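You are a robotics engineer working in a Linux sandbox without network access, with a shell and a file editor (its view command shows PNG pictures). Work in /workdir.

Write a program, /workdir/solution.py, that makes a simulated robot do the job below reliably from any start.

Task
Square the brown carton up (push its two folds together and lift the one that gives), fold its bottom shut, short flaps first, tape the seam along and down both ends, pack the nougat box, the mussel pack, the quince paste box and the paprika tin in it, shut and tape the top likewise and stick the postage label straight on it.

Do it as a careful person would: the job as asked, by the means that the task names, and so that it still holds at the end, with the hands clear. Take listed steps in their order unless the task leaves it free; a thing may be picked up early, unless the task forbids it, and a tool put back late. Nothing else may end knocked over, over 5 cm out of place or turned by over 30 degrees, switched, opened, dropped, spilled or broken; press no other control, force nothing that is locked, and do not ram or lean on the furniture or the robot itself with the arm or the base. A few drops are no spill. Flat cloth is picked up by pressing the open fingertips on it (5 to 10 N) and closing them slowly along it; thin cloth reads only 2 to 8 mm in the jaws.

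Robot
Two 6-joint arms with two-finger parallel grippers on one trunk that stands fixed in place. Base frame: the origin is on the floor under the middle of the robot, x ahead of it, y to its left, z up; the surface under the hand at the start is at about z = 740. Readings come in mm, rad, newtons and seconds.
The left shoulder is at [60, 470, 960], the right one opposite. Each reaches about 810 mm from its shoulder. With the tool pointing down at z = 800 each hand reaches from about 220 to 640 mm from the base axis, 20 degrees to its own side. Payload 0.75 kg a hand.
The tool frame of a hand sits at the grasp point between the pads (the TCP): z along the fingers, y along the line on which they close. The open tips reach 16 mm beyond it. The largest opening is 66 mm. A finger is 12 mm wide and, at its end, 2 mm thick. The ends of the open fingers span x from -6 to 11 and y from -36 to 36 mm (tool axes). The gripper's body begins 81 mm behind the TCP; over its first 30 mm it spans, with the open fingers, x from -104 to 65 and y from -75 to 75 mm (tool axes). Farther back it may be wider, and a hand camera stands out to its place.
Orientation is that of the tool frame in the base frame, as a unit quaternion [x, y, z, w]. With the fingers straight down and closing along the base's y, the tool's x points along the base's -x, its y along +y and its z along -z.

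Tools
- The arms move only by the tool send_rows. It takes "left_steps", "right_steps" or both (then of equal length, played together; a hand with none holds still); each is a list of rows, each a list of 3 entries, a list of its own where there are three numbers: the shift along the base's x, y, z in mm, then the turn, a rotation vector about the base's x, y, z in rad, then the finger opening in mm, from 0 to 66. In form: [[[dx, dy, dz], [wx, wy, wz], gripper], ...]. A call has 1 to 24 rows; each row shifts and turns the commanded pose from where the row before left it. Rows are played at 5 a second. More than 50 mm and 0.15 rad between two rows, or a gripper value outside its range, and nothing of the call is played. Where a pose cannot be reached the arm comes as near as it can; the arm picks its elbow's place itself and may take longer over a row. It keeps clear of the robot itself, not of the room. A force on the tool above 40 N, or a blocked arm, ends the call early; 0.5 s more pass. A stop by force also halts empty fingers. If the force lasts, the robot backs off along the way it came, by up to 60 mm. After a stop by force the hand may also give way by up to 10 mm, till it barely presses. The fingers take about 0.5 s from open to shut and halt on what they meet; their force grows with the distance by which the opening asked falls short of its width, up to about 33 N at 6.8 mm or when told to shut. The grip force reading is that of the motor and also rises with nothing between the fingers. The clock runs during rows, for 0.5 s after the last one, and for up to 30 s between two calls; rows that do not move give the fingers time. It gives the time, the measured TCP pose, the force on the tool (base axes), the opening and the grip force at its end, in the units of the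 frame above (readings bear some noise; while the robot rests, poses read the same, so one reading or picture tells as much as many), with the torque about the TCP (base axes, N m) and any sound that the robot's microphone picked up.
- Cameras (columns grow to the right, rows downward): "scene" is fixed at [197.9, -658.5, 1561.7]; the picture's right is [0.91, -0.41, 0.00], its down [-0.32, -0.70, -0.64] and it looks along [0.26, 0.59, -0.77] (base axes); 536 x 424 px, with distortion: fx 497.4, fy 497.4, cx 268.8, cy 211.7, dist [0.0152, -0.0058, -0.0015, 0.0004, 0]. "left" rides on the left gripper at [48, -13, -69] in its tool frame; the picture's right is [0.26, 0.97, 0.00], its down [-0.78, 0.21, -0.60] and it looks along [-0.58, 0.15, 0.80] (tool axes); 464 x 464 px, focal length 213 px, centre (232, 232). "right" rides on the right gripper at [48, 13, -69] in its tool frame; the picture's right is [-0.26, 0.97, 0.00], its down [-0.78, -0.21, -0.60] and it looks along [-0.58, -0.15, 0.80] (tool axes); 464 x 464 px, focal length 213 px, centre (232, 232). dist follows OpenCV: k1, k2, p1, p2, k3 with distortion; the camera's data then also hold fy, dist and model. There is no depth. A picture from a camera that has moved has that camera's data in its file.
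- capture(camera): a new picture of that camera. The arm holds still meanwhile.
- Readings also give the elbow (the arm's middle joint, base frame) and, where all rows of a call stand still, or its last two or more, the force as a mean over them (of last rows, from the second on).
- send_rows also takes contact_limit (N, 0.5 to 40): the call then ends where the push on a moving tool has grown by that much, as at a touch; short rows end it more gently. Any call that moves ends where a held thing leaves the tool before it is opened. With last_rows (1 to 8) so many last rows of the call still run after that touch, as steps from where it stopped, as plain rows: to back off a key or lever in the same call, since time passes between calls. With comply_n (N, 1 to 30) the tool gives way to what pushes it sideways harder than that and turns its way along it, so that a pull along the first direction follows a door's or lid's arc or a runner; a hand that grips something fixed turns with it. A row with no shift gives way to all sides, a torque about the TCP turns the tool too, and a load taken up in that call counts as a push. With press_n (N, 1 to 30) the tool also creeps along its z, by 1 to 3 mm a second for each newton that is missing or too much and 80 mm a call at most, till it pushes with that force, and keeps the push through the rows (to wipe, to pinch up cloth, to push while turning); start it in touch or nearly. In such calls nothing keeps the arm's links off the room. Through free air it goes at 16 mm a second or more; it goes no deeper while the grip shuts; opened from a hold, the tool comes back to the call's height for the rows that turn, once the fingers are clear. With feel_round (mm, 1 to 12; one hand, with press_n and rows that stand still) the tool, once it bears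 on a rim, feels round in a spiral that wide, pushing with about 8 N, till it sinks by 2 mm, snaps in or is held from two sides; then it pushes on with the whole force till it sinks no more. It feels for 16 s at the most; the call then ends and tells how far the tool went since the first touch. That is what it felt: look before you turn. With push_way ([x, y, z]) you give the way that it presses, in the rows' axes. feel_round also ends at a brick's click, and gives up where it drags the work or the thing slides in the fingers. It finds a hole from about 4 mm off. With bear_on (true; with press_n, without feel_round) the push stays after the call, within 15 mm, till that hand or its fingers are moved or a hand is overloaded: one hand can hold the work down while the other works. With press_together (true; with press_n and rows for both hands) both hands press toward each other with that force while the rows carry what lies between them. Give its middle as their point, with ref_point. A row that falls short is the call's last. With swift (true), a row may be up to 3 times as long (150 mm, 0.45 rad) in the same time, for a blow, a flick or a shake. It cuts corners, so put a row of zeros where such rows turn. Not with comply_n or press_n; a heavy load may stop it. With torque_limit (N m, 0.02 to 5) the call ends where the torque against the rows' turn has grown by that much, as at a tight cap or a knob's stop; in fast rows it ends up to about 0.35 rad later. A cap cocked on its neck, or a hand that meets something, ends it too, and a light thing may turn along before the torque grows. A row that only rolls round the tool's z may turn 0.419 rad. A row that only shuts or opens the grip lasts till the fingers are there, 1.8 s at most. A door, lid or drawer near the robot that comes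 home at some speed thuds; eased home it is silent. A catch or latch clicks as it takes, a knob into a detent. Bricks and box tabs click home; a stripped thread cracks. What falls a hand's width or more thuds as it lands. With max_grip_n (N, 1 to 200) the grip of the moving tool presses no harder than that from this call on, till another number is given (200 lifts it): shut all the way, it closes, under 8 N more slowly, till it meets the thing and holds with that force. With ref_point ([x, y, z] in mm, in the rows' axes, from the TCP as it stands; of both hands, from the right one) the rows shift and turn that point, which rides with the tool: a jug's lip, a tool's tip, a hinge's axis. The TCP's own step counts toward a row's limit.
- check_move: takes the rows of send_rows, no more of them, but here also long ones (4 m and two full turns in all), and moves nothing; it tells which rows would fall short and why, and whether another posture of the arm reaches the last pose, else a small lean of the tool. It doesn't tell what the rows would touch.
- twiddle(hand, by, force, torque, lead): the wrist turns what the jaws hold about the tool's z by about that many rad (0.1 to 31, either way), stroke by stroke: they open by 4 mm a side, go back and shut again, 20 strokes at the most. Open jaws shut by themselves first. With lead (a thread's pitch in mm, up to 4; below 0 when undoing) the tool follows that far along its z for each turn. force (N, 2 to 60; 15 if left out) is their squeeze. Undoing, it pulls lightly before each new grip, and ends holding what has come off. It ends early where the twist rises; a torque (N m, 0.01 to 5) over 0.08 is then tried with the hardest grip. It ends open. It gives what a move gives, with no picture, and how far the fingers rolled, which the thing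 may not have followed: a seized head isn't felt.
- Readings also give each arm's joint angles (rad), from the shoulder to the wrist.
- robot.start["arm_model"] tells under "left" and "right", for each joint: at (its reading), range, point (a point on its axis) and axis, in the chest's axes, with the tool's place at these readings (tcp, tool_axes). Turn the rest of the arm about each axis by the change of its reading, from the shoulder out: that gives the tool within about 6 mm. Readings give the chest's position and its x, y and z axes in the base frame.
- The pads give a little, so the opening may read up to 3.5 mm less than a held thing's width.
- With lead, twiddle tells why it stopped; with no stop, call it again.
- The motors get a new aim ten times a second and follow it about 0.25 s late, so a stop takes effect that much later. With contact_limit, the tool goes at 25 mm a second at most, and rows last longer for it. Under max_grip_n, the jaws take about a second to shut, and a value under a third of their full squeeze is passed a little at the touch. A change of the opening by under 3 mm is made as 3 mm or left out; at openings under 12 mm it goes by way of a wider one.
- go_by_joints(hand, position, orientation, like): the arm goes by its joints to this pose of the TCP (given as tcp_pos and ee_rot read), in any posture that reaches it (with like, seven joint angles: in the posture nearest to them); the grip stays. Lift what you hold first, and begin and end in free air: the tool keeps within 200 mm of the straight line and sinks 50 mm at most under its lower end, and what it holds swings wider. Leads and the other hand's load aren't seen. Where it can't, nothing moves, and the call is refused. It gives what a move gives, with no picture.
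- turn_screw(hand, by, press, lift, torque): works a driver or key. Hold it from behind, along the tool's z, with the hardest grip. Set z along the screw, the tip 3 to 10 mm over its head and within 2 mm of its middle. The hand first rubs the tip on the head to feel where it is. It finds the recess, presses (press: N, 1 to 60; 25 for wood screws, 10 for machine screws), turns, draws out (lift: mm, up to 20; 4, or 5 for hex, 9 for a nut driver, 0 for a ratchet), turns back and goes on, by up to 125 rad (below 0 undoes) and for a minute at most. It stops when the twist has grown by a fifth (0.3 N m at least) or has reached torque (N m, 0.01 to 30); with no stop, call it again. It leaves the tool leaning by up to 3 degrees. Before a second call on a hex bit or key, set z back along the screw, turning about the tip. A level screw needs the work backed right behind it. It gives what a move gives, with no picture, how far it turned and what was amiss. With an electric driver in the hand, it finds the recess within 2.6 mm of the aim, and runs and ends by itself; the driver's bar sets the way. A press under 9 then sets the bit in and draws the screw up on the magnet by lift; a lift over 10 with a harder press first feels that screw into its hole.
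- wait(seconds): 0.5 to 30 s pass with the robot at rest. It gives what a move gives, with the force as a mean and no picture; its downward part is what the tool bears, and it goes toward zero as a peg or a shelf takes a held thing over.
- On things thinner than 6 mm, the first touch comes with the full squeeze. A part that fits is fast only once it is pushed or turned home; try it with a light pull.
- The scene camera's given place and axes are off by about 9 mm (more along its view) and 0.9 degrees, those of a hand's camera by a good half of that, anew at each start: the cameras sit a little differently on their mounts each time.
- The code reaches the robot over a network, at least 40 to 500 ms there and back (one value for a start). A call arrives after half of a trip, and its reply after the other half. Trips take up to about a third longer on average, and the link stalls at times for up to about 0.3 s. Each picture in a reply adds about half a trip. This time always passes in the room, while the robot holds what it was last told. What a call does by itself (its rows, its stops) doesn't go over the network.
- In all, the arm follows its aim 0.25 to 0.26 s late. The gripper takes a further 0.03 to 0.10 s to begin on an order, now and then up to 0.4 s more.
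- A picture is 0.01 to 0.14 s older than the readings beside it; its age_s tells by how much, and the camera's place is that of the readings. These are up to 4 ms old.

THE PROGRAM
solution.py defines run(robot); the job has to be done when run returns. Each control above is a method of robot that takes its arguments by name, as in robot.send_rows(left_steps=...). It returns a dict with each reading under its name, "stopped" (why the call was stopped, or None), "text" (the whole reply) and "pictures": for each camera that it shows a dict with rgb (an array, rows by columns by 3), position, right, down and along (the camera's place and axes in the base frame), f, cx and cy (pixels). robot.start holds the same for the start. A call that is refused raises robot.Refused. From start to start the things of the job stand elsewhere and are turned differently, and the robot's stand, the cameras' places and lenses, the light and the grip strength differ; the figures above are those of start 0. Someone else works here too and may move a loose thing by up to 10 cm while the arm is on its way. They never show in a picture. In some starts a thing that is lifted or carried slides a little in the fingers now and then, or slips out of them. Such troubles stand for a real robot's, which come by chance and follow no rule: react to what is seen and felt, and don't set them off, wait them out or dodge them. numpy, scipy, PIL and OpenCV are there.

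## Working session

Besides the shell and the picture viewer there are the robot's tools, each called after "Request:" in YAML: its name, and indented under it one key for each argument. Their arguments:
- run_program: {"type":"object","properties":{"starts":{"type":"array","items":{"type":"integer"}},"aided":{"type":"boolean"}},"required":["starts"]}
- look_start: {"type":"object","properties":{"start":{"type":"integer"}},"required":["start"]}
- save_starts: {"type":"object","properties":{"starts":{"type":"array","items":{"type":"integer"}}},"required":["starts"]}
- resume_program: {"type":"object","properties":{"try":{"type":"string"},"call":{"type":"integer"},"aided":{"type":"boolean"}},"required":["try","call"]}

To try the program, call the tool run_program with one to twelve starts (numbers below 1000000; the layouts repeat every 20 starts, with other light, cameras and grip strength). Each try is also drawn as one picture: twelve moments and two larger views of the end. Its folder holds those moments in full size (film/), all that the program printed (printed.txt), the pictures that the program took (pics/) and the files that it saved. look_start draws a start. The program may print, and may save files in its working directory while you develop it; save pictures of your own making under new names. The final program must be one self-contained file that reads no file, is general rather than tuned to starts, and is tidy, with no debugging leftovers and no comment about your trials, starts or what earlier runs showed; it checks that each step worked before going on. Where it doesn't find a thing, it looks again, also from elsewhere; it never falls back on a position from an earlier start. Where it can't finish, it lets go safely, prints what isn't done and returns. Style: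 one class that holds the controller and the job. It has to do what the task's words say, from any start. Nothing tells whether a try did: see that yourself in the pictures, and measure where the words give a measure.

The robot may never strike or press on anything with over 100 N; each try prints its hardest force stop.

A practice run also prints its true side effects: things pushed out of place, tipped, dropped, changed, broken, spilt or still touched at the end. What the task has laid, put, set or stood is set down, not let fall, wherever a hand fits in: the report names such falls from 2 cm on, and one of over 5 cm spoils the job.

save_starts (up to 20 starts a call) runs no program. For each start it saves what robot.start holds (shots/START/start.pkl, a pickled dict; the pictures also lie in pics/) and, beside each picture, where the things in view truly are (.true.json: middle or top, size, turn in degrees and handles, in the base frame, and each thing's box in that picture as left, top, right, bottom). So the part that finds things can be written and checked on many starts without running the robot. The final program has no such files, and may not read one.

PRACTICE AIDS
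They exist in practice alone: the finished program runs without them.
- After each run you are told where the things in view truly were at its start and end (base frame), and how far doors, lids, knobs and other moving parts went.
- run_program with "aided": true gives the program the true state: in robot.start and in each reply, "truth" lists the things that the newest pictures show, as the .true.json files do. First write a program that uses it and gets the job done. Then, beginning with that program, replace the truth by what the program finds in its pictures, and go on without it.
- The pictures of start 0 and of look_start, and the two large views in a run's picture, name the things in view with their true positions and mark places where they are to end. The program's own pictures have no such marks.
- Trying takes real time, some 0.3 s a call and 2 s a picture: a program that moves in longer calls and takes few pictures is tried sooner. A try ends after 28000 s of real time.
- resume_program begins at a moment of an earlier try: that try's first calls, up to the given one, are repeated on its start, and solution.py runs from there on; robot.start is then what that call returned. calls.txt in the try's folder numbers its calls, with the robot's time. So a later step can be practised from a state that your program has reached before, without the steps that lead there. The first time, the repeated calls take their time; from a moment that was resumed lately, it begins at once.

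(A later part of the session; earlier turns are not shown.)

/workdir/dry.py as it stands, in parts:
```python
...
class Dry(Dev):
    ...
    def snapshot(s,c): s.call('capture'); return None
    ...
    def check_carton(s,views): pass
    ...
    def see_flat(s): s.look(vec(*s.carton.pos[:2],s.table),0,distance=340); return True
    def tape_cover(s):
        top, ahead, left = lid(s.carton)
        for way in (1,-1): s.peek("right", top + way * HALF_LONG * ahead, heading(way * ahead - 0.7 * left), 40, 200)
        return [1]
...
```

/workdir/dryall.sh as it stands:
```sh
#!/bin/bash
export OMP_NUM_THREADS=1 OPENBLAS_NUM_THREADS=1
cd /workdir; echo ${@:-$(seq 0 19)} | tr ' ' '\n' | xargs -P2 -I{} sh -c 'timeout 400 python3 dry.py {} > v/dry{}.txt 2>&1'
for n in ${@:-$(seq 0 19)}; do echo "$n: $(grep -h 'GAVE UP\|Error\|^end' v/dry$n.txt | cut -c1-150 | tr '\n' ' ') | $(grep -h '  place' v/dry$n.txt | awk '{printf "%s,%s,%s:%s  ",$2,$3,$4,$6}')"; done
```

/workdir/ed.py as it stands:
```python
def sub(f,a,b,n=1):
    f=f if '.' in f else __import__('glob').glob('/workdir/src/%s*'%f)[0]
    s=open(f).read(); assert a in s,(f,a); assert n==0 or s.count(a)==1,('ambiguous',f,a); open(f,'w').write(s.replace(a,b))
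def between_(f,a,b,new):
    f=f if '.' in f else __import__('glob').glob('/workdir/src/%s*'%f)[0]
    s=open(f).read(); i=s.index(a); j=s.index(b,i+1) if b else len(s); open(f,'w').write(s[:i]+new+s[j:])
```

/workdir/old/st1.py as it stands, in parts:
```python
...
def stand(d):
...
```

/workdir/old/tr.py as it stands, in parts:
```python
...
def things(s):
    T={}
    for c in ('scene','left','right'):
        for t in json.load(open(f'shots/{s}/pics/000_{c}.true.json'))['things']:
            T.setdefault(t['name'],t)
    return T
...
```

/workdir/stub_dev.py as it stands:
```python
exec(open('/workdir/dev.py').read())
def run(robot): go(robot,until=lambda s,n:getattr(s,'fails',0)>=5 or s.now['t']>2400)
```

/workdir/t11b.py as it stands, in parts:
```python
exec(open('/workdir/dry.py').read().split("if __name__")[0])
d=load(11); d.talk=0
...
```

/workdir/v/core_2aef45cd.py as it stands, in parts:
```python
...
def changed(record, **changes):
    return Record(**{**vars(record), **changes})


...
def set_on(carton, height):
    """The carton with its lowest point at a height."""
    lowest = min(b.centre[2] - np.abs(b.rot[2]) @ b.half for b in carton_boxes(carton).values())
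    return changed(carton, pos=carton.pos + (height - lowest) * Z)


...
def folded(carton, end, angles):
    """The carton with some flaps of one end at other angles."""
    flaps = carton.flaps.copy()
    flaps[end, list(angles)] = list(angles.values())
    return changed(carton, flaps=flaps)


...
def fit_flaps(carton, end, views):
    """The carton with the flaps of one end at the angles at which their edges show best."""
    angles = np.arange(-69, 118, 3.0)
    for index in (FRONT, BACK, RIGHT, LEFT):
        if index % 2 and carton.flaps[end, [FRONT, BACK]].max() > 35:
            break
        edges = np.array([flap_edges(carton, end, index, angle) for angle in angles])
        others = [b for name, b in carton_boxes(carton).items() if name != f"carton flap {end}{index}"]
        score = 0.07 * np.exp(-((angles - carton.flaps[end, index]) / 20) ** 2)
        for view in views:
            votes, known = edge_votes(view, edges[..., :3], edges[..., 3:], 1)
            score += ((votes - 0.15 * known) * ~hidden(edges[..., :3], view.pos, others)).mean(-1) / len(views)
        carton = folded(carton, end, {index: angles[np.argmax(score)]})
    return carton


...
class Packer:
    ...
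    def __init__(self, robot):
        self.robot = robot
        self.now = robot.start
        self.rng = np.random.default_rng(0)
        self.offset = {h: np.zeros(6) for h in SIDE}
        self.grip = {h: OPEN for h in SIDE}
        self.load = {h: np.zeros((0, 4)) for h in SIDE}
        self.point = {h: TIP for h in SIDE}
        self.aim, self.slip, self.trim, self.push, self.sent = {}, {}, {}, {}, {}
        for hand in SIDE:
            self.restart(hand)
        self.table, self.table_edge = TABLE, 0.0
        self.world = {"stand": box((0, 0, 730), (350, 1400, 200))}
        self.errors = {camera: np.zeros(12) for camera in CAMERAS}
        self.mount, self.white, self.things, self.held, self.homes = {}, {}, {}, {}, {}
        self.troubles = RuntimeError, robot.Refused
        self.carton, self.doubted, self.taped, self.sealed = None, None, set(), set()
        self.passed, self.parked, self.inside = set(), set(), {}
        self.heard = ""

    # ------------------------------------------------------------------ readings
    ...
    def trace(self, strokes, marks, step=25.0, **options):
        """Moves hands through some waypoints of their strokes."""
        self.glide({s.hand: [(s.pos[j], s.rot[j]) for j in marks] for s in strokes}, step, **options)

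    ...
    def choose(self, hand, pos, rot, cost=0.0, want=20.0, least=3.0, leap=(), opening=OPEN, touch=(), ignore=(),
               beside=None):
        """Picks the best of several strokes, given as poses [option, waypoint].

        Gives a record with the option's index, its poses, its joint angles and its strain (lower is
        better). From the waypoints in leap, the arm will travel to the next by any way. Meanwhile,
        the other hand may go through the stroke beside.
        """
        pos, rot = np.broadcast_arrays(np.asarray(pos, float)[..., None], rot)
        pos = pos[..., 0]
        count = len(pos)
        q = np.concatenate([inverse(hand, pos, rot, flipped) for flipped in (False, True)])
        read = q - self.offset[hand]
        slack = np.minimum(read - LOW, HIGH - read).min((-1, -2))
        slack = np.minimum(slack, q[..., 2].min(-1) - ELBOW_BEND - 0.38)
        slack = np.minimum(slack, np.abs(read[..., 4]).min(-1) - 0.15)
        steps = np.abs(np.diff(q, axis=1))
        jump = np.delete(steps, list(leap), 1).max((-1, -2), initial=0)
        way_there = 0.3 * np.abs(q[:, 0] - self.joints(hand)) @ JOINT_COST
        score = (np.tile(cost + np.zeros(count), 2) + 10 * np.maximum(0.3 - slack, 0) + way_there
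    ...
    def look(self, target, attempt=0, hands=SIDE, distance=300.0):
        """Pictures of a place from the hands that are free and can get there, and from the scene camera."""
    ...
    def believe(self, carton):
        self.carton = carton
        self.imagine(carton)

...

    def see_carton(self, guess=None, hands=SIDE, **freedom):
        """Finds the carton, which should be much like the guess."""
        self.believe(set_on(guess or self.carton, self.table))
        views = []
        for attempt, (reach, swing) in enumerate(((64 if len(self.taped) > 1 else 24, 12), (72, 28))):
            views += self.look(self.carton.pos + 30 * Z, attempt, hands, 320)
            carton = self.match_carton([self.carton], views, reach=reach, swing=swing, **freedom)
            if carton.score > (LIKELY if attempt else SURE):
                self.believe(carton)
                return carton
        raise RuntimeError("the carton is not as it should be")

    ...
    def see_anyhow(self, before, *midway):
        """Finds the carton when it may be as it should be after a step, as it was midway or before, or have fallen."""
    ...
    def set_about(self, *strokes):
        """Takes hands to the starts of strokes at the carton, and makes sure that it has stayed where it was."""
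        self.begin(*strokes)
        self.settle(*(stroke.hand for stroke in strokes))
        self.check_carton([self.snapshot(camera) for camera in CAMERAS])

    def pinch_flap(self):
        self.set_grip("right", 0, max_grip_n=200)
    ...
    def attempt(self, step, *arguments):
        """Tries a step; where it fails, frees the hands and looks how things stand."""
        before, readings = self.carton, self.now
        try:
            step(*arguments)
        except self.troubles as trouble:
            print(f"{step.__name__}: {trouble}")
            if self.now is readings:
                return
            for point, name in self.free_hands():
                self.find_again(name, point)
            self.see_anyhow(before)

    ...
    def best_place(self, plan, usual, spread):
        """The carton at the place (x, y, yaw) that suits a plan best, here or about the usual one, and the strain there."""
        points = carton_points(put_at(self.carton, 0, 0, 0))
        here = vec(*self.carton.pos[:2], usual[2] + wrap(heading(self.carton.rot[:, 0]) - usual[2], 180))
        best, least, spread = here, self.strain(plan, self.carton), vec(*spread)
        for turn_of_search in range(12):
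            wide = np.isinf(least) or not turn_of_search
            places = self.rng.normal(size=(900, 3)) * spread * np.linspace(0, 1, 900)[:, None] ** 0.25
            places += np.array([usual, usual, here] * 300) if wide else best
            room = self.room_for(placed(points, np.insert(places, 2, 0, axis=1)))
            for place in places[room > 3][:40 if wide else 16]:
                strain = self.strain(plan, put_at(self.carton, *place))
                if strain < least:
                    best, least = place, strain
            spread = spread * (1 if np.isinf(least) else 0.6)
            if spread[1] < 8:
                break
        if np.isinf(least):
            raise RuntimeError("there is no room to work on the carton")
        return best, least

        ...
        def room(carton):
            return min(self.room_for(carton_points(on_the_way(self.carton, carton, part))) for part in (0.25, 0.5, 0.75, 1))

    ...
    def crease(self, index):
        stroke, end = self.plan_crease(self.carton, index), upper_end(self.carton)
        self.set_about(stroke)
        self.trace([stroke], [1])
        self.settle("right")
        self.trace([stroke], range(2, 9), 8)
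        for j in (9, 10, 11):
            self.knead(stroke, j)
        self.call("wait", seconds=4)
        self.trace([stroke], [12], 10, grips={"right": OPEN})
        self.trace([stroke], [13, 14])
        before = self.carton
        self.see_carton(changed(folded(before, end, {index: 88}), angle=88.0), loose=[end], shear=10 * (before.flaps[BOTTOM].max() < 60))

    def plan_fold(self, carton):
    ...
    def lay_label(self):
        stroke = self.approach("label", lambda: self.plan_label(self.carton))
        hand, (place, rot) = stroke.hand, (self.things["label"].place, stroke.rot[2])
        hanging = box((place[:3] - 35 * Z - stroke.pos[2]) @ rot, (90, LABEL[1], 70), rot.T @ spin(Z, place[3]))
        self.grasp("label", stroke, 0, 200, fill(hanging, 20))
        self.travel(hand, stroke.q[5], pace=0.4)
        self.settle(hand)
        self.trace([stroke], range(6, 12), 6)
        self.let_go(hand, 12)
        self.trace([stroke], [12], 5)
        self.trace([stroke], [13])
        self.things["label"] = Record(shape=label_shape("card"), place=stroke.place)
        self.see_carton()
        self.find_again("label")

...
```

```bash
cd /workdir; python3 - <<'E'
from ed import *
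sub('17','''    """The carton with the flaps of one end at the angles at which their edges show best."""
    angles = np.arange(-69, 118, 3.0)
    for index in (FRONT, BACK, RIGHT, LEFT):
        if index % 2 and carton.flaps[end, [FRONT, BACK]].max() > 35:
            break
''','''    """The carton with the flaps of one end at the angles at which their edges show best; no flap folds itself far in."""
    for index in (FRONT, BACK, RIGHT, LEFT):
        if index % 2 and carton.flaps[end, [FRONT, BACK]].max() > 35:
            break
        angles = np.arange(-69, np.clip(carton.flaps[end, index] + 55, 55, 100), 3.0)
''')
sub('60','''        self.trace([stroke], range(2, 9), 8)
        for j in (9, 10, 11):''','''        self.trace([stroke], range(2, 9), 8)
        self.believe(changed(folded(self.carton, end, {index: 88}), angle=88.0))
        for j in (9, 10, 11):''')
sub('60','''        before = self.carton
        self.see_carton(changed(folded(before, end, {index: 88}), angle=88.0), loose=[end], shear=10 * (before.flaps[BOTTOM].max() < 60))
''','''        self.see_carton(loose=[end], shear=10 * (self.carton.flaps[BOTTOM, 4 - index] < 60))
''')
sub('30','''    def see_carton(self, guess=None, hands=SIDE, **freedom):
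        """Finds the carton, which should be much like the guess."""
        self.believe(set_on(guess or self.carton, self.table))''','''    def see_carton(self, hands=SIDE, **freedom):
        """Finds the carton, which should be much as it is thought to be."""
        self.believe(set_on(self.carton, self.table))''')
sub('35','''        """Tries a step; where it fails, frees the hands and looks how things stand."""''','''        """Tries a step; where it fails, frees the hands and looks how things stand.

        A step for which no way was found makes the plans from then on accept a little less room.
        """''')
sub('35','''            if self.now is readings:
                return
''','''            self.daring = min(self.daring + 3 * (self.now is readings), 9)
''')
sub('20','''        self.heard = ""
''','''        self.heard, self.daring = "", 0
''')
sub('20','''        pos = pos[..., 0]
        count = len(pos)
''','''        pos, count, least = pos[..., 0], len(pos), least - self.daring
''')
sub('40','''            spread = spread * (1 if np.isinf(least) else 0.6)
''','''            self.daring = min(self.daring + 3 * (np.isinf(least) and turn_of_search > 5), 9)
            spread = spread * (1 if np.isinf(least) else 0.6)
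''')
sub('80','''        hand, (place, rot) = stroke.hand, (self.things["label"].place, stroke.rot[2])
''','''        self.check_carton([self.snapshot(camera) for camera in CAMERAS])
        hand, (place, rot) = stroke.hand, (self.things["label"].place, stroke.rot[2])
''')
sub('/workdir/dry.py','''    def tape_cover(s):''','''    def see_anyhow(s,*a): s.look(s.carton.pos,0,distance=360)
    def tape_cover(s):''')
E
grep -n 'see_carton(' src/*.py | grep -v 'see_carton()' ; ./dryall.sh 2 10 11 5 16 2>&1 | cut -c1-260
```

```text
src/30_eyes.py:194:    def see_carton(self, hands=SIDE, **freedom):
src/40_places.py:132:        self.see_carton(loose=[upper_end(there)], shear=10 * (there.flaps[BOTTOM].max() < 60))
src/50_square.py:95:        self.see_carton(shear=30)
src/50_square.py:137:        self.see_carton(shear=30)
src/50_square.py:175:        self.see_carton(shear=20, loose=[BOTTOM])
src/60_shut.py:56:        self.see_carton(loose=[end], shear=10 * (self.carton.flaps[BOTTOM, 4 - index] < 60))
src/60_shut.py:89:        carton = self.see_carton(loose={end} - self.taped, hands=["right"])
src/70_pack.py:26:        self.see_carton(loose=[TOP])
src/70_pack.py:167:                self.see_carton(loose=[TOP], hands=[packing.hand])
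2: end t 1131 calls 580 cpu 74  | 471,-181,-75:1.2  445,-227,-76:0.2  348,-163,-13:3.8  364,-127,-4:2.2  380,-117,-20:3.2  390,-289,-19:8.0  375,-129,-25:5.5  371,-80,4:6.1  
10: end t 1169 calls 608 cpu 75  | 345,-341,-80:12.2  339,-271,-78:0.6  342,-240,-13:6.4  359,-228,-11:3.6  316,-215,-12:6.4  429,-330,-4:23.4  376,-225,-19:13.3  414,-265,4:6.8  
11: end t 1255 calls 653 cpu 71  | 406,-205,-86:14.6  440,-223,-79:0.2  411,-164,-23:21.9  413,-218,-13:4.9  415,-133,-9:3.9  404,-297,-3:16.8  416,-148,-16:10.6  407,-111,1:4.8  
5: end t 1182 calls 608 cpu 89  | 433,-292,-37:7.4  378,-261,-82:0.2  341,-227,-16:11.6  335,-236,-11:5.6  330,-184,-7:4.6  354,-375,-18:10.6  387,-200,-21:11.2  380,-198,8:7.7  
16: end t 1212 calls 631 cpu 89  | 420,-304,-68:4.7  426,-238,-70:0.7  387,-194,-17:13.6  378,-215,-11:10.2  377,-194,-13:5.6  376,-369,-3:20.0  372,-203,-25:6.2  372,-253,-29:2.1  
```

```bash
cd /workdir; cp stub_dev.py solution.py
```

```text
(no output)
```

Request:
run_program:
  starts: [142,145,150,151,152,156,158,159]
  aided: true

```text
start 142: the program ran to its end; ended at 1144 s after 570 calls; force stops 0; side effects: none; picture: runs/104_start142/film.png
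truly, at the start (base frame, mm): brown carton middle [450.0, -105.0, 742.0], turned -74.0 degrees; nougat box middle [337.0, 97.0, 759.0], turned -7.0 degrees; brown carton inside top [410.0, -117.0, 816.0], turned -74.0 degrees; mussel pack middle [335.0, 184.0, 762.0], turned -12.0 degrees; quince paste box middle [474.0, 263.0, 766.0], turned -13.0 degrees; paprika tin middle [456.0, 145.0, 781.0], turned -3.0 degrees; postage label middle [353.0, 297.0, 823.0], turned -9.0 degrees; parcel board middle [391.0, 215.0, 744.0], turned -9.0 degrees; label feeder middle [357.0, 323.0, 785.0], turned -9.0 degrees; brown carton left bottom flap middle [363.0, -96.0, 748.0], turned to 0.0 degrees (shut 90.0, open 0.0); brown carton front bottom flap middle [369.0, -128.0, 742.0], turned to 0.0 degrees (shut 90.0, open 0.0); brown carton left wall middle [441.0, -74.0, 748.0], turned to 2.0 degrees (shut 90.0, open 0.0); brown carton left top flap middle [519.0, -51.0, 748.0], turned to 0.0 degrees (shut 90.0, open 0.0); brown carton back bottom flap middle [409.0, -268.0, 751.0], turned to 0.0 degrees (shut 90.0, open 0.0); brown carton front top flap middle [532.0, -81.0, 742.0], turned to 0.0 degrees (shut 90.0, open 0.0); brown carton back wall middle [490.0, -244.0, 751.0], turned to 178.0 degrees (shut 90.0, open 0.0)
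truly, at the end (base frame, mm): brown carton middle [335.0, -206.0, 861.0], turned -22.0 degrees; nougat box middle [337.0, 97.0, 759.0], turned -7.0 degrees; brown carton inside top [362.0, -138.0, 904.0], turned -22.0 degrees; mussel pack middle [335.0, 184.0, 762.0], turned -12.0 degrees; quince paste box middle [474.0, 263.0, 766.0], turned -13.0 degrees; paprika tin middle [456.0, 145.0, 781.0], turned -3.0 degrees; postage label middle [353.0, 297.0, 823.0], turned -9.0 degrees; brown carton front bottom flap middle [349.0, -172.0, 909.0], turned to 90.4 degrees (shut 90.0, open 0.0); brown carton left bottom flap middle [300.0, -114.0, 905.0], turned to 91.4 degrees (shut 90.0, open 0.0); brown carton back bottom flap middle [382.0, -105.0, 909.0], turned to 90.3 degrees (shut 90.0, open 0.0); brown carton left wall middle [266.0, -99.0, 861.0], turned to 87.4 degrees (shut 90.0, open 0.0); brown carton back wall middle [396.0, -71.0, 861.0], turned to 92.6 degrees (shut 90.0, open 0.0); brown carton right bottom flap middle [431.0, -163.0, 905.0], turned to 90.8 degrees (shut 90.0, open 0.0); brown carton right wall middle [465.0, -178.0, 861.0], turned to 87.4 degrees (shut 90.0, open 0.0); brown carton left top flap middle [266.0, -99.0, 780.0], turned to -0.2 degrees (shut 90.0, open 0.0); brown carton front top flap middle [335.0, -206.0, 776.0], turned to 1.1 degrees (shut 90.0, open 0.0)
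truly, parts that move: brown carton left bottom flap turns from 90 (shut) to 0 (open) degrees: 0 at the start, 0 to 153.5 on the way, 91.4 at the end; brown carton front bottom flap turns from 90 (shut) to 0 (open) degrees: 0 at the start, 0 to 90.5 on the way, 90.4 at the end; brown carton left wall turns from 90 (shut) to 0 (open) degrees: 2 at the start, 2 to 135 on the way, 87.4 at the end; brown carton left top flap turns from 90 (shut) to 0 (open) degrees: 0 at the start, -0.2 to 0 on the way, -0.2 at the end; brown carton back bottom flap turns from 90 (shut) to 0 (open) degrees: 0 at the start, -1.5 to 90.4 on the way, 90.3 at the end; brown carton front top flap turns from 90 (shut) to 0 (open) degrees: 0 at the start, -0.6 to 1.6 on the way, 1.1 at the end; brown carton back wall turns from 90 (shut) to 0 (open) degrees: 178 at the start, 45 to 178 on the way, 92.6 at the end; brown carton back top flap turns from 90 (shut) to 0 (open) degrees: 0 at the start, -0.1 to 1.4 on the way, 0.2 at the end
seal: the tape does not reach down both ends
seal: the tape does not reach down both ends
seal: the tape does not reach down both ends
seal: the tape does not reach down both ends
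seal: the tape does not reach down both ends

start 145: the program ran to its end; ended at 354 s after 220 calls; force stops 0; side effects: none; picture: runs/104_start145/film.png
truly, at the start (base frame, mm): brown carton middle [358.0, -229.0, 742.0], turned -94.0 degrees; nougat box middle [448.0, 209.0, 759.0], turned 174.0 degrees; brown carton inside top [316.0, -226.0, 816.0], turned -94.0 degrees; mussel pack middle [452.0, 122.0, 762.0], turned 169.0 degrees; quince paste box middle [315.0, 40.0, 766.0], turned 168.0 degrees; paprika tin middle [331.0, 159.0, 781.0], turned 178.0 degrees; postage label middle [437.0, 8.0, 823.0], turned 172.0 degrees; brown carton front top flap middle [443.0, -235.0, 742.0], turned to 0.0 degrees (shut 90.0, open 0.0); brown carton left top flap middle [441.0, -202.0, 748.0], turned to 0.0 degrees (shut 90.0, open 0.0); brown carton back top flap middle [433.0, -379.0, 751.0], turned to 0.0 degrees (shut 90.0, open 0.0); brown carton left wall middle [360.0, -196.0, 748.0], turned to 2.0 degrees (shut 90.0, open 0.0); brown carton back wall middle [348.0, -374.0, 751.0], turned to 178.0 degrees (shut 90.0, open 0.0); brown carton left bottom flap middle [279.0, -191.0, 748.0], turned to 0.0 degrees (shut 90.0, open 0.0); brown carton front bottom flap middle [273.0, -223.0, 742.0], turned to 0.0 degrees (shut 90.0, open 0.0); brown carton back bottom flap middle [263.0, -368.0, 751.0], turned to 0.0 degrees (shut 90.0, open 0.0); label feeder middle [433.0, -17.0, 785.0], turned 172.0 degrees
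truly, at the end (base frame, mm): brown carton middle [337.0, -233.0, 742.0], turned -83.0 degrees; nougat box middle [448.0, 209.0, 759.0], turned 174.0 degrees; brown carton inside top [296.0, -238.0, 816.0], turned -83.0 degrees; mussel pack middle [452.0, 123.0, 762.0], turned 169.0 degrees; quince paste box middle [315.0, 40.0, 766.0], turned 168.0 degrees; paprika tin middle [331.0, 159.0, 781.0], turned 178.0 degrees; postage label middle [437.0, 9.0, 823.0], turned 172.0 degrees; brown carton back bottom flap middle [266.0, -355.0, 837.0], turned to -0.9 degrees (shut 90.0, open 0.0); brown carton back wall middle [350.0, -345.0, 837.0], turned to 141.1 degrees (shut 90.0, open 0.0); brown carton left bottom flap middle [251.0, -193.0, 791.0], turned to 0.3 degrees (shut 90.0, open 0.0); brown carton left wall middle [332.0, -183.0, 791.0], turned to 38.9 degrees (shut 90.0, open 0.0); brown carton right wall middle [356.0, -395.0, 788.0], turned to 38.9 degrees (shut 90.0, open 0.0); brown carton left top flap middle [412.0, -174.0, 791.0], turned to -0.1 degrees (shut 90.0, open 0.0); brown carton back top flap middle [435.0, -335.0, 836.0], turned to 0.6 degrees (shut 90.0, open 0.0); brown carton front bottom flap middle [253.0, -243.0, 743.0], turned to 1.2 degrees (shut 90.0, open 0.0); brown carton right top flap middle [437.0, -385.0, 788.0], turned to 0.2 degrees (shut 90.0, open 0.0)
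truly, parts that move: brown carton front top flap turns from 90 (shut) to 0 (open) degrees: 0 at the start, 0 to 2 on the way, 1.2 at the end; brown carton left top flap turns from 90 (shut) to 0 (open) degrees: 0 at the start, -0.1 to 4.3 on the way, -0.1 at the end; brown carton back top flap turns from 90 (shut) to 0 (open) degrees: 0 at the start, 0 to 0.6 on the way, 0.6 at the end; brown carton left wall turns from 90 (shut) to 0 (open) degrees: 2 at the start, 2 to 96.7 on the way, 38.9 at the end; brown carton back wall turns from 90 (shut) to 0 (open) degrees: 178 at the start, 83.3 to 178 on the way, 141.1 at the end; brown carton left bottom flap turns from 90 (shut) to 0 (open) degrees: 0 at the start, 0 to 0.9 on the way, 0.3 at the end; brown carton front bottom flap turns from 90 (shut) to 0 (open) degrees: 0 at the start, -0.1 to 1.2 on the way, 1.2 at the end; brown carton back bottom flap turns from 90 (shut) to 0 (open) degrees: 0 at the start, -3.4 to 0.1 on the way, -0.9 at the end
stand_up: stopped in row 11 (right hand): the held thing left the tool; the commanded pose is now the measured one
stand_up: the right hand fell short
stand_up: the right hand fell short
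stand_up: the right hand fell short
stand_up: the right hand fell short

start 150: the program ran to its end; ended at 472 s after 249 calls; force stops 0; side effects: none; picture: runs/104_start150/film.png
truly, at the start (base frame, mm): brown carton middle [330.0, -305.0, 742.0], turned -73.0 degrees; nougat box middle [332.0, -79.0, 759.0], turned -7.0 degrees; brown carton inside top [290.0, -317.0, 816.0], turned -73.0 degrees; mussel pack middle [330.0, 7.0, 762.0], turned -12.0 degrees; quince paste box middle [470.0, 86.0, 766.0], turned -13.0 degrees; paprika tin middle [451.0, -32.0, 781.0], turned -3.0 degrees; postage label middle [348.0, 121.0, 823.0], turned -9.0 degrees; parcel board middle [386.0, 39.0, 744.0], turned -9.0 degrees; label feeder middle [353.0, 147.0, 785.0], turned -9.0 degrees; brown carton left top flap middle [398.0, -249.0, 748.0], turned to 0.0 degrees (shut 90.0, open 0.0); brown carton left wall middle [320.0, -273.0, 748.0], turned to 2.0 degrees (shut 90.0, open 0.0); brown carton back wall middle [373.0, -443.0, 751.0], turned to 178.0 degrees (shut 90.0, open 0.0); brown carton front top flap middle [411.0, -279.0, 742.0], turned to 0.0 degrees (shut 90.0, open 0.0); brown carton back bottom flap middle [291.0, -468.0, 751.0], turned to 0.0 degrees (shut 90.0, open 0.0); red tape gun middle [383.0, -645.0, 777.0], turned 5.0 degrees; brown carton back top flap middle [454.0, -418.0, 751.0], turned to 0.0 degrees (shut 90.0, open 0.0)
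truly, at the end (base frame, mm): nougat box middle [338.0, -77.0, 759.0], turned -6.0 degrees; brown carton inside top [317.0, -229.0, 816.0], turned -96.0 degrees; mussel pack middle [335.0, 9.0, 762.0], turned -11.0 degrees; quince paste box middle [472.0, 92.0, 766.0], turned -12.0 degrees; paprika tin middle [456.0, -27.0, 781.0], turned -2.0 degrees; postage label middle [350.0, 123.0, 823.0], turned -8.0 degrees; brown carton back bottom flap middle [262.0, -347.0, 823.0], turned to -2.3 degrees (shut 90.0, open 0.0); brown carton back wall middle [346.0, -356.0, 821.0], turned to 148.6 degrees (shut 90.0, open 0.0); brown carton left bottom flap middle [283.0, -181.0, 783.0], turned to 0.6 degrees (shut 90.0, open 0.0); brown carton left wall middle [364.0, -189.0, 783.0], turned to 31.4 degrees (shut 90.0, open 0.0); brown carton right bottom flap middle [261.0, -391.0, 780.0], turned to 0.7 degrees (shut 90.0, open 0.0); brown carton right wall middle [341.0, -400.0, 780.0], turned to 31.4 degrees (shut 90.0, open 0.0); brown carton back top flap middle [431.0, -365.0, 822.0], turned to -0.6 degrees (shut 90.0, open 0.0); brown carton left top flap middle [445.0, -198.0, 784.0], turned to -1.1 degrees (shut 90.0, open 0.0); brown carton front bottom flap middle [275.0, -224.0, 742.0], turned to 0.9 degrees (shut 90.0, open 0.0); brown carton right top flap middle [422.0, -408.0, 780.0], turned to 1.2 degrees (shut 90.0, open 0.0)
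truly, parts that move: brown carton left top flap turns from 90 (shut) to 0 (open) degrees: 0 at the start, -1.1 to 0.5 on the way, -1.1 at the end; brown carton left wall turns from 90 (shut) to 0 (open) degrees: 2 at the start, 2 to 99.2 on the way, 31.4 at the end; brown carton back wall turns from 90 (shut) to 0 (open) degrees: 178 at the start, 80.8 to 178 on the way, 148.6 at the end; brown carton front top flap turns from 90 (shut) to 0 (open) degrees: 0 at the start, 0 to 1.3 on the way, 1.3 at the end; brown carton back bottom flap turns from 90 (shut) to 0 (open) degrees: 0 at the start, -2.3 to 0.1 on the way, -2.3 at the end; brown carton back top flap turns from 90 (shut) to 0 (open) degrees: 0 at the start, -0.6 to 0.1 on the way, -0.6 at the end; brown carton front bottom flap turns from 90 (shut) to 0 (open) degrees: 0 at the start, -0.6 to 0.9 on the way, 0.9 at the end; brown carton left bottom flap turns from 90 (shut) to 0 (open) degrees: 0 at the start, 0 to 1.3 on the way, 0.6 at the end
stand_up: the flap was missed
stand_up: stopped in row 11 (right hand): the held thing left the tool; the commanded pose is now the measured one
stand_up: the right hand cannot get there
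stand_up: the right hand fell short
stand_up: the right hand fell short

start 151: the program ran to its end; ended at 1757 s after 973 calls; force stops 0; side effects: none; picture: runs/104_start151/film.png
truly, at the start (base frame, mm): nougat box middle [646.0, 78.0, 759.0], turned 93.0 degrees; brown carton inside top [459.0, -133.0, 816.0], turned -99.0 degrees; mussel pack middle [561.0, 63.0, 762.0], turned 88.0 degrees; quince paste box middle [460.0, 187.0, 766.0], turned 87.0 degrees; paprika tin middle [580.0, 188.0, 781.0], turned 97.0 degrees; postage label middle [446.0, 62.0, 823.0], turned 91.0 degrees; label feeder middle [420.0, 61.0, 785.0], turned 91.0 degrees; parcel board middle [520.0, 112.0, 744.0], turned 91.0 degrees; brown carton left bottom flap middle [425.0, -94.0, 748.0], turned to 0.0 degrees (shut 90.0, open 0.0); brown carton back bottom flap middle [393.0, -269.0, 751.0], turned to 0.0 degrees (shut 90.0, open 0.0); brown carton front bottom flap middle [416.0, -126.0, 742.0], turned to 0.0 degrees (shut 90.0, open 0.0); brown carton back wall middle [477.0, -283.0, 751.0], turned to 178.0 degrees (shut 90.0, open 0.0); brown carton left wall middle [506.0, -108.0, 748.0], turned to 2.0 degrees (shut 90.0, open 0.0); brown carton back top flap middle [561.0, -296.0, 751.0], turned to 0.0 degrees (shut 90.0, open 0.0); brown carton left top flap middle [586.0, -121.0, 748.0], turned to 0.0 degrees (shut 90.0, open 0.0); brown carton front top flap middle [584.0, -153.0, 742.0], turned to 0.0 degrees (shut 90.0, open 0.0)
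truly, at the end (base frame, mm): brown carton middle [399.0, -186.0, 790.0], turned 175.0 degrees; postage label middle [391.0, -74.0, 840.0], turned 84.0 degrees; red tape gun middle [496.0, -479.0, 777.0], turned -9.0 degrees; tape gun board middle [491.0, -483.0, 744.0], turned -94.0 degrees; brown carton front top flap middle [402.0, -149.0, 838.0], turned to 90.3 degrees (shut 90.0, open 0.0)
truly, parts that move: brown carton left bottom flap turns from 90 (shut) to 0 (open) degrees: 0 at the start, 0 to 155.3 on the way, 89.7 at the end; brown carton back bottom flap turns from 90 (shut) to 0 (open) degrees: 0 at the start, -13.7 to 90.3 on the way, 90 at the end; brown carton front bottom flap turns from 90 (shut) to 0 (open) degrees: 0 at the start, -0.1 to 90.4 on the way, 90 at the end; brown carton back wall turns from 90 (shut) to 0 (open) degrees: 178 at the start, 45 to 178 on the way, 91.2 at the end; brown carton left wall turns from 90 (shut) to 0 (open) degrees: 2 at the start, 2 to 135 on the way, 88.8 at the end; brown carton back top flap turns from 90 (shut) to 0 (open) degrees: 0 at the start, -91.7 to 90.3 on the way, 90.2 at the end; brown carton left top flap turns from 90 (shut) to 0 (open) degrees: 0 at the start, -0.5 to 142.5 on the way, 90 at the end; brown carton front top flap turns from 90 (shut) to 0 (open) degrees: 0 at the start, -92.7 to 90.5 on the way, 90.3 at the end
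roll_over: stopped in row 3 (left hand): the arm was blocked; the commanded pose is now the measured one
roll_over: stopped in row 3 (right hand): the arm was blocked (hand on something outside); the commanded pose is now the measured one
pack_next: the fingers did not get round the nougat box
drag: no clear way for the right arm

start 152: the program ran to its end; ended at 1357 s after 788 calls; force stops 0; side effects: none; picture: runs/104_start152/film.png
truly, at the start (base frame, mm): brown carton middle [464.0, -161.0, 742.0], turned -56.0 degrees; nougat box middle [624.0, 145.0, 759.0], turned 90.0 degrees; brown carton inside top [430.0, -184.0, 816.0], turned -56.0 degrees; mussel pack middle [539.0, 133.0, 762.0], turned 85.0 degrees; quince paste box middle [443.0, 261.0, 766.0], turned 84.0 degrees; paprika tin middle [563.0, 257.0, 781.0], turned 94.0 degrees; postage label middle [424.0, 137.0, 823.0], turned 88.0 degrees; label feeder middle [398.0, 138.0, 785.0], turned 88.0 degrees; brown carton left bottom flap middle [379.0, -179.0, 748.0], turned to 0.0 degrees (shut 90.0, open 0.0); parcel board middle [501.0, 184.0, 744.0], turned 88.0 degrees; brown carton left wall middle [446.0, -134.0, 748.0], turned to 2.0 degrees (shut 90.0, open 0.0); brown carton front bottom flap middle [394.0, -209.0, 742.0], turned to 0.0 degrees (shut 90.0, open 0.0); brown carton left top flap middle [513.0, -88.0, 748.0], turned to 0.0 degrees (shut 90.0, open 0.0); brown carton front top flap middle [535.0, -113.0, 742.0], turned to 0.0 degrees (shut 90.0, open 0.0); brown carton back bottom flap middle [476.0, -328.0, 751.0], turned to 0.0 degrees (shut 90.0, open 0.0)
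truly, at the end (base frame, mm): brown carton middle [410.0, -191.0, 790.0], turned 178.0 degrees; postage label middle [407.0, -80.0, 840.0], turned 87.0 degrees; red tape gun middle [511.0, -576.0, 777.0], turned 11.0 degrees; tape gun board middle [511.0, -588.0, 744.0], turned -78.0 degrees; brown carton front top flap middle [411.0, -154.0, 838.0], turned to 90.3 degrees (shut 90.0, open 0.0)
truly, parts that move: brown carton left bottom flap turns from 90 (shut) to 0 (open) degrees: 0 at the start, 0 to 161.8 on the way, 89.7 at the end; brown carton left wall turns from 90 (shut) to 0 (open) degrees: 2 at the start, 2 to 135 on the way, 88.8 at the end; brown carton front bottom flap turns from 90 (shut) to 0 (open) degrees: 0 at the start, 0 to 90.4 on the way, 90.1 at the end; brown carton left top flap turns from 90 (shut) to 0 (open) degrees: 0 at the start, -0.4 to 142.3 on the way, 90 at the end; brown carton front top flap turns from 90 (shut) to 0 (open) degrees: 0 at the start, -91.5 to 90.4 on the way, 90.3 at the end; brown carton back bottom flap turns from 90 (shut) to 0 (open) degrees: 0 at the start, -1.5 to 90.4 on the way, 90 at the end; brown carton back wall turns from 90 (shut) to 0 (open) degrees: 178 at the start, 45 to 178 on the way, 91.2 at the end; brown carton back top flap turns from 90 (shut) to 0 (open) degrees: 0 at the start, -87.1 to 90.3 on the way, 90.3 at the end

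start 156: the program ran to its end; ended at 424 s after 210 calls; force stops 0; side effects: none; picture: runs/104_start156/film.png
truly, at the start (base frame, mm): brown carton middle [479.0, -261.0, 742.0], turned -100.0 degrees; nougat box middle [578.0, 4.0, 759.0], turned 89.0 degrees; brown carton inside top [438.0, -253.0, 816.0], turned -100.0 degrees; mussel pack middle [492.0, -6.0, 762.0], turned 84.0 degrees; quince paste box middle [399.0, 124.0, 766.0], turned 83.0 degrees; paprika tin middle [519.0, 118.0, 781.0], turned 93.0 degrees; postage label middle [377.0, 0.0, 823.0], turned 87.0 degrees; label feeder middle [351.0, 2.0, 785.0], turned 87.0 degrees; brown carton left bottom flap middle [405.0, -214.0, 748.0], turned to 0.0 degrees (shut 90.0, open 0.0); brown carton front bottom flap middle [396.0, -246.0, 742.0], turned to 0.0 degrees (shut 90.0, open 0.0); brown carton left wall middle [485.0, -229.0, 748.0], turned to 2.0 degrees (shut 90.0, open 0.0); brown carton back bottom flap middle [370.0, -388.0, 751.0], turned to 0.0 degrees (shut 90.0, open 0.0); brown carton back wall middle [454.0, -404.0, 751.0], turned to 178.0 degrees (shut 90.0, open 0.0); brown carton left top flap middle [565.0, -243.0, 748.0], turned to 0.0 degrees (shut 90.0, open 0.0); brown carton front top flap middle [563.0, -276.0, 742.0], turned to 0.0 degrees (shut 90.0, open 0.0); parcel board middle [455.0, 46.0, 744.0], turned 87.0 degrees
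truly, at the end (base frame, mm): nougat box middle [577.0, 21.0, 759.0], turned 91.0 degrees; brown carton inside top [303.0, -197.0, 816.0], turned -77.0 degrees; mussel pack middle [492.0, 7.0, 762.0], turned 86.0 degrees; quince paste box middle [394.0, 134.0, 766.0], turned 85.0 degrees; paprika tin middle [514.0, 132.0, 781.0], turned 95.0 degrees; postage label middle [377.0, 10.0, 823.0], turned 89.0 degrees; brown carton back bottom flap middle [294.0, -348.0, 751.0], turned to -0.8 degrees (shut 90.0, open 0.0); brown carton left wall middle [337.0, -156.0, 748.0], turned to 2.0 degrees (shut 90.0, open 0.0); brown carton left bottom flap middle [258.0, -174.0, 749.0], turned to -0.8 degrees (shut 90.0, open 0.0); label feeder middle [351.0, 10.0, 785.0], turned 89.0 degrees; brown carton front bottom flap middle [261.0, -207.0, 742.0], turned to 0.7 degrees (shut 90.0, open 0.0); brown carton back wall middle [377.0, -328.0, 751.0], turned to 178.0 degrees (shut 90.0, open 0.0); brown carton left top flap middle [416.0, -137.0, 749.0], turned to -1.1 degrees (shut 90.0, open 0.0); brown carton front top flap middle [427.0, -168.0, 743.0], turned to 1.2 degrees (shut 90.0, open 0.0); brown carton back top flap middle [460.0, -309.0, 750.0], turned to 0.5 degrees (shut 90.0, open 0.0); parcel board middle [452.0, 58.0, 744.0], turned 89.0 degrees
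truly, parts that move: brown carton left bottom flap turns from 90 (shut) to 0 (open) degrees: 0 at the start, -0.8 to 0.5 on the way, -0.8 at the end; brown carton front bottom flap turns from 90 (shut) to 0 (open) degrees: 0 at the start, -0.1 to 0.7 on the way, 0.7 at the end; brown carton left wall turns from 90 (shut) to 0 (open) degrees: 2 at the start, 2 to 2 on the way, 2 at the end; brown carton back bottom flap turns from 90 (shut) to 0 (open) degrees: 0 at the start, -0.8 to 0 on the way, -0.8 at the end; brown carton back wall turns from 90 (shut) to 0 (open) degrees: 178 at the start, 178 to 178 on the way, 178 at the end; brown carton left top flap turns from 90 (shut) to 0 (open) degrees: 0 at the start, -1.1 to 1.3 on the way, -1.1 at the end; brown carton front top flap turns from 90 (shut) to 0 (open) degrees: 0 at the start, -1 to 1.2 on the way, 1.2 at the end; brown carton back top flap turns from 90 (shut) to 0 (open) degrees: 0 at the start, 0 to 0.6 on the way, 0.5 at the end
drag: the left hand fell short
drag: the left hand fell short
drag: the left hand fell short
drag: the left hand fell short
drag: the left hand fell short

start 158: the program ran to its end; ended at 1757 s after 941 calls; force stops 1, the hardest at 40 N; side effects: none; picture: runs/104_start158/film.png
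truly, at the start (base frame, mm): nougat box middle [439.0, 231.0, 759.0], turned -177.0 degrees; brown carton inside top [422.0, -233.0, 816.0], turned -86.0 degrees; mussel pack middle [455.0, 146.0, 762.0], turned 178.0 degrees; quince paste box middle [332.0, 44.0, 766.0], turned 177.0 degrees; paprika tin middle [330.0, 163.0, 781.0], turned -173.0 degrees; postage label middle [457.0, 31.0, 823.0], turned -179.0 degrees; brown carton left bottom flap middle [381.0, -203.0, 748.0], turned to 0.0 degrees (shut 90.0, open 0.0); brown carton front bottom flap middle [379.0, -236.0, 742.0], turned to 0.0 degrees (shut 90.0, open 0.0); brown carton left wall middle [462.0, -198.0, 748.0], turned to 2.0 degrees (shut 90.0, open 0.0); brown carton back bottom flap middle [389.0, -381.0, 751.0], turned to 0.0 degrees (shut 90.0, open 0.0); brown carton back wall middle [473.0, -375.0, 751.0], turned to 178.0 degrees (shut 90.0, open 0.0); brown carton left top flap middle [543.0, -193.0, 748.0], turned to 0.0 degrees (shut 90.0, open 0.0); label feeder middle [458.0, 5.0, 785.0], turned -179.0 degrees; brown carton front top flap middle [549.0, -225.0, 742.0], turned to 0.0 degrees (shut 90.0, open 0.0); parcel board middle [406.0, 105.0, 744.0], turned -179.0 degrees; brown carton back top flap middle [558.0, -370.0, 751.0], turned to 0.0 degrees (shut 90.0, open 0.0)
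truly, at the end (base frame, mm): brown carton middle [393.0, -252.0, 790.0], turned -170.0 degrees; postage label middle [373.0, -143.0, 840.0], turned 95.0 degrees; red tape gun middle [473.0, -606.0, 777.0], turned 3.0 degrees; tape gun board middle [469.0, -618.0, 744.0], turned -85.0 degrees; brown carton front top flap middle [387.0, -216.0, 838.0], turned to 90.3 degrees (shut 90.0, open 0.0); brown carton right top flap middle [310.0, -191.0, 834.0], turned to 90.2 degrees (shut 90.0, open 0.0); brown carton right wall middle [274.0, -197.0, 790.0], turned to 88.8 degrees (shut 90.0, open 0.0); brown carton back top flap middle [371.0, -143.0, 838.0], turned to 90.3 degrees (shut 90.0, open 0.0); brown carton left top flap middle [448.0, -168.0, 834.0], turned to 90.1 degrees (shut 90.0, open 0.0)
truly, parts that move: brown carton left bottom flap turns from 90 (shut) to 0 (open) degrees: 0 at the start, 0 to 154.9 on the way, 89.7 at the end; brown carton front bottom flap turns from 90 (shut) to 0 (open) degrees: 0 at the start, -0.3 to 90.4 on the way, 90 at the end; brown carton left wall turns from 90 (shut) to 0 (open) degrees: 2 at the start, 2 to 135 on the way, 88.8 at the end; brown carton back bottom flap turns from 90 (shut) to 0 (open) degrees: 0 at the start, -1.5 to 90.4 on the way, 90 at the end; brown carton back wall turns from 90 (shut) to 0 (open) degrees: 178 at the start, 45 to 178 on the way, 91.2 at the end; brown carton left top flap turns from 90 (shut) to 0 (open) degrees: 0 at the start, -0.5 to 142.4 on the way, 90.1 at the end; brown carton front top flap turns from 90 (shut) to 0 (open) degrees: 0 at the start, -87.1 to 90.5 on the way, 90.3 at the end; brown carton back top flap turns from 90 (shut) to 0 (open) degrees: 0 at the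 start, -93.5 to 90.4 on the way, 90.3 at the end
roll_over: stopped in row 3 (left hand): the force on the tool passed its limit at 40 N (the readings are from after the stop); the commanded pose is now the measured one
pack_next: the fingers did not get round the nougat box
pack_next: the right hand cannot get there

start 159: the program ran to its end; ended at 1781 s after 933 calls; force stops 0; side effects: none; picture: runs/104_start159/film.png
truly, at the start (base frame, mm): brown carton middle [451.0, -244.0, 742.0], turned -95.0 degrees; nougat box middle [490.0, 204.0, 759.0], turned -177.0 degrees; brown carton inside top [409.0, -241.0, 816.0], turned -95.0 degrees; mussel pack middle [505.0, 119.0, 762.0], turned 178.0 degrees; quince paste box middle [381.0, 18.0, 766.0], turned 177.0 degrees; paprika tin middle [380.0, 138.0, 781.0], turned -173.0 degrees; postage label middle [506.0, 4.0, 823.0], turned -179.0 degrees; label feeder middle [507.0, -22.0, 785.0], turned -179.0 degrees; parcel board middle [456.0, 79.0, 744.0], turned -179.0 degrees; brown carton back bottom flap middle [354.0, -381.0, 751.0], turned to 0.0 degrees (shut 90.0, open 0.0); brown carton front bottom flap middle [367.0, -237.0, 742.0], turned to 0.0 degrees (shut 90.0, open 0.0); brown carton left bottom flap middle [373.0, -205.0, 748.0], turned to 0.0 degrees (shut 90.0, open 0.0); brown carton back wall middle [438.0, -389.0, 751.0], turned to 178.0 degrees (shut 90.0, open 0.0); brown carton left wall middle [454.0, -212.0, 748.0], turned to 2.0 degrees (shut 90.0, open 0.0); brown carton left top flap middle [535.0, -219.0, 748.0], turned to 0.0 degrees (shut 90.0, open 0.0); brown carton back top flap middle [523.0, -396.0, 751.0], turned to 0.0 degrees (shut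 90.0, open 0.0)
truly, at the end (base frame, mm): brown carton middle [363.0, -259.0, 790.0], turned 175.0 degrees; postage label middle [338.0, -146.0, 840.0], turned 83.0 degrees; red tape gun middle [414.0, -667.0, 777.0], turned 5.0 degrees; tape gun board middle [414.0, -675.0, 744.0], turned -84.0 degrees; brown carton front top flap middle [366.0, -222.0, 838.0], turned to 90.4 degrees (shut 90.0, open 0.0); brown carton right top flap middle [297.0, -178.0, 834.0], turned to 90.9 degrees (shut 90.0, open 0.0); brown carton left top flap middle [437.0, -191.0, 834.0], turned to 91.0 degrees (shut 90.0, open 0.0); brown carton right wall middle [261.0, -176.0, 790.0], turned to 88.7 degrees (shut 90.0, open 0.0); brown carton back top flap middle [368.0, -147.0, 838.0], turned to 90.2 degrees (shut 90.0, open 0.0)
truly, parts that move: brown carton back bottom flap turns from 90 (shut) to 0 (open) degrees: 0 at the start, -5.8 to 90.1 on the way, 90 at the end; brown carton front bottom flap turns from 90 (shut) to 0 (open) degrees: 0 at the start, -0.8 to 90.4 on the way, 90 at the end; brown carton left bottom flap turns from 90 (shut) to 0 (open) degrees: 0 at the start, 0 to 150.6 on the way, 89.7 at the end; brown carton back wall turns from 90 (shut) to 0 (open) degrees: 178 at the start, 45 to 178 on the way, 91.3 at the end; brown carton left wall turns from 90 (shut) to 0 (open) degrees: 2 at the start, 2 to 135 on the way, 88.7 at the end; brown carton left top flap turns from 90 (shut) to 0 (open) degrees: 0 at the start, -1 to 142.4 on the way, 91 at the end; brown carton back top flap turns from 90 (shut) to 0 (open) degrees: 0 at the start, -84.2 to 90.2 on the way, 90.2 at the end; brown carton front top flap turns from 90 (shut) to 0 (open) degrees: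 0 at the start, -92.7 to 90.8 on the way, 90.4 at the end
seal: the right hand cannot get there
```

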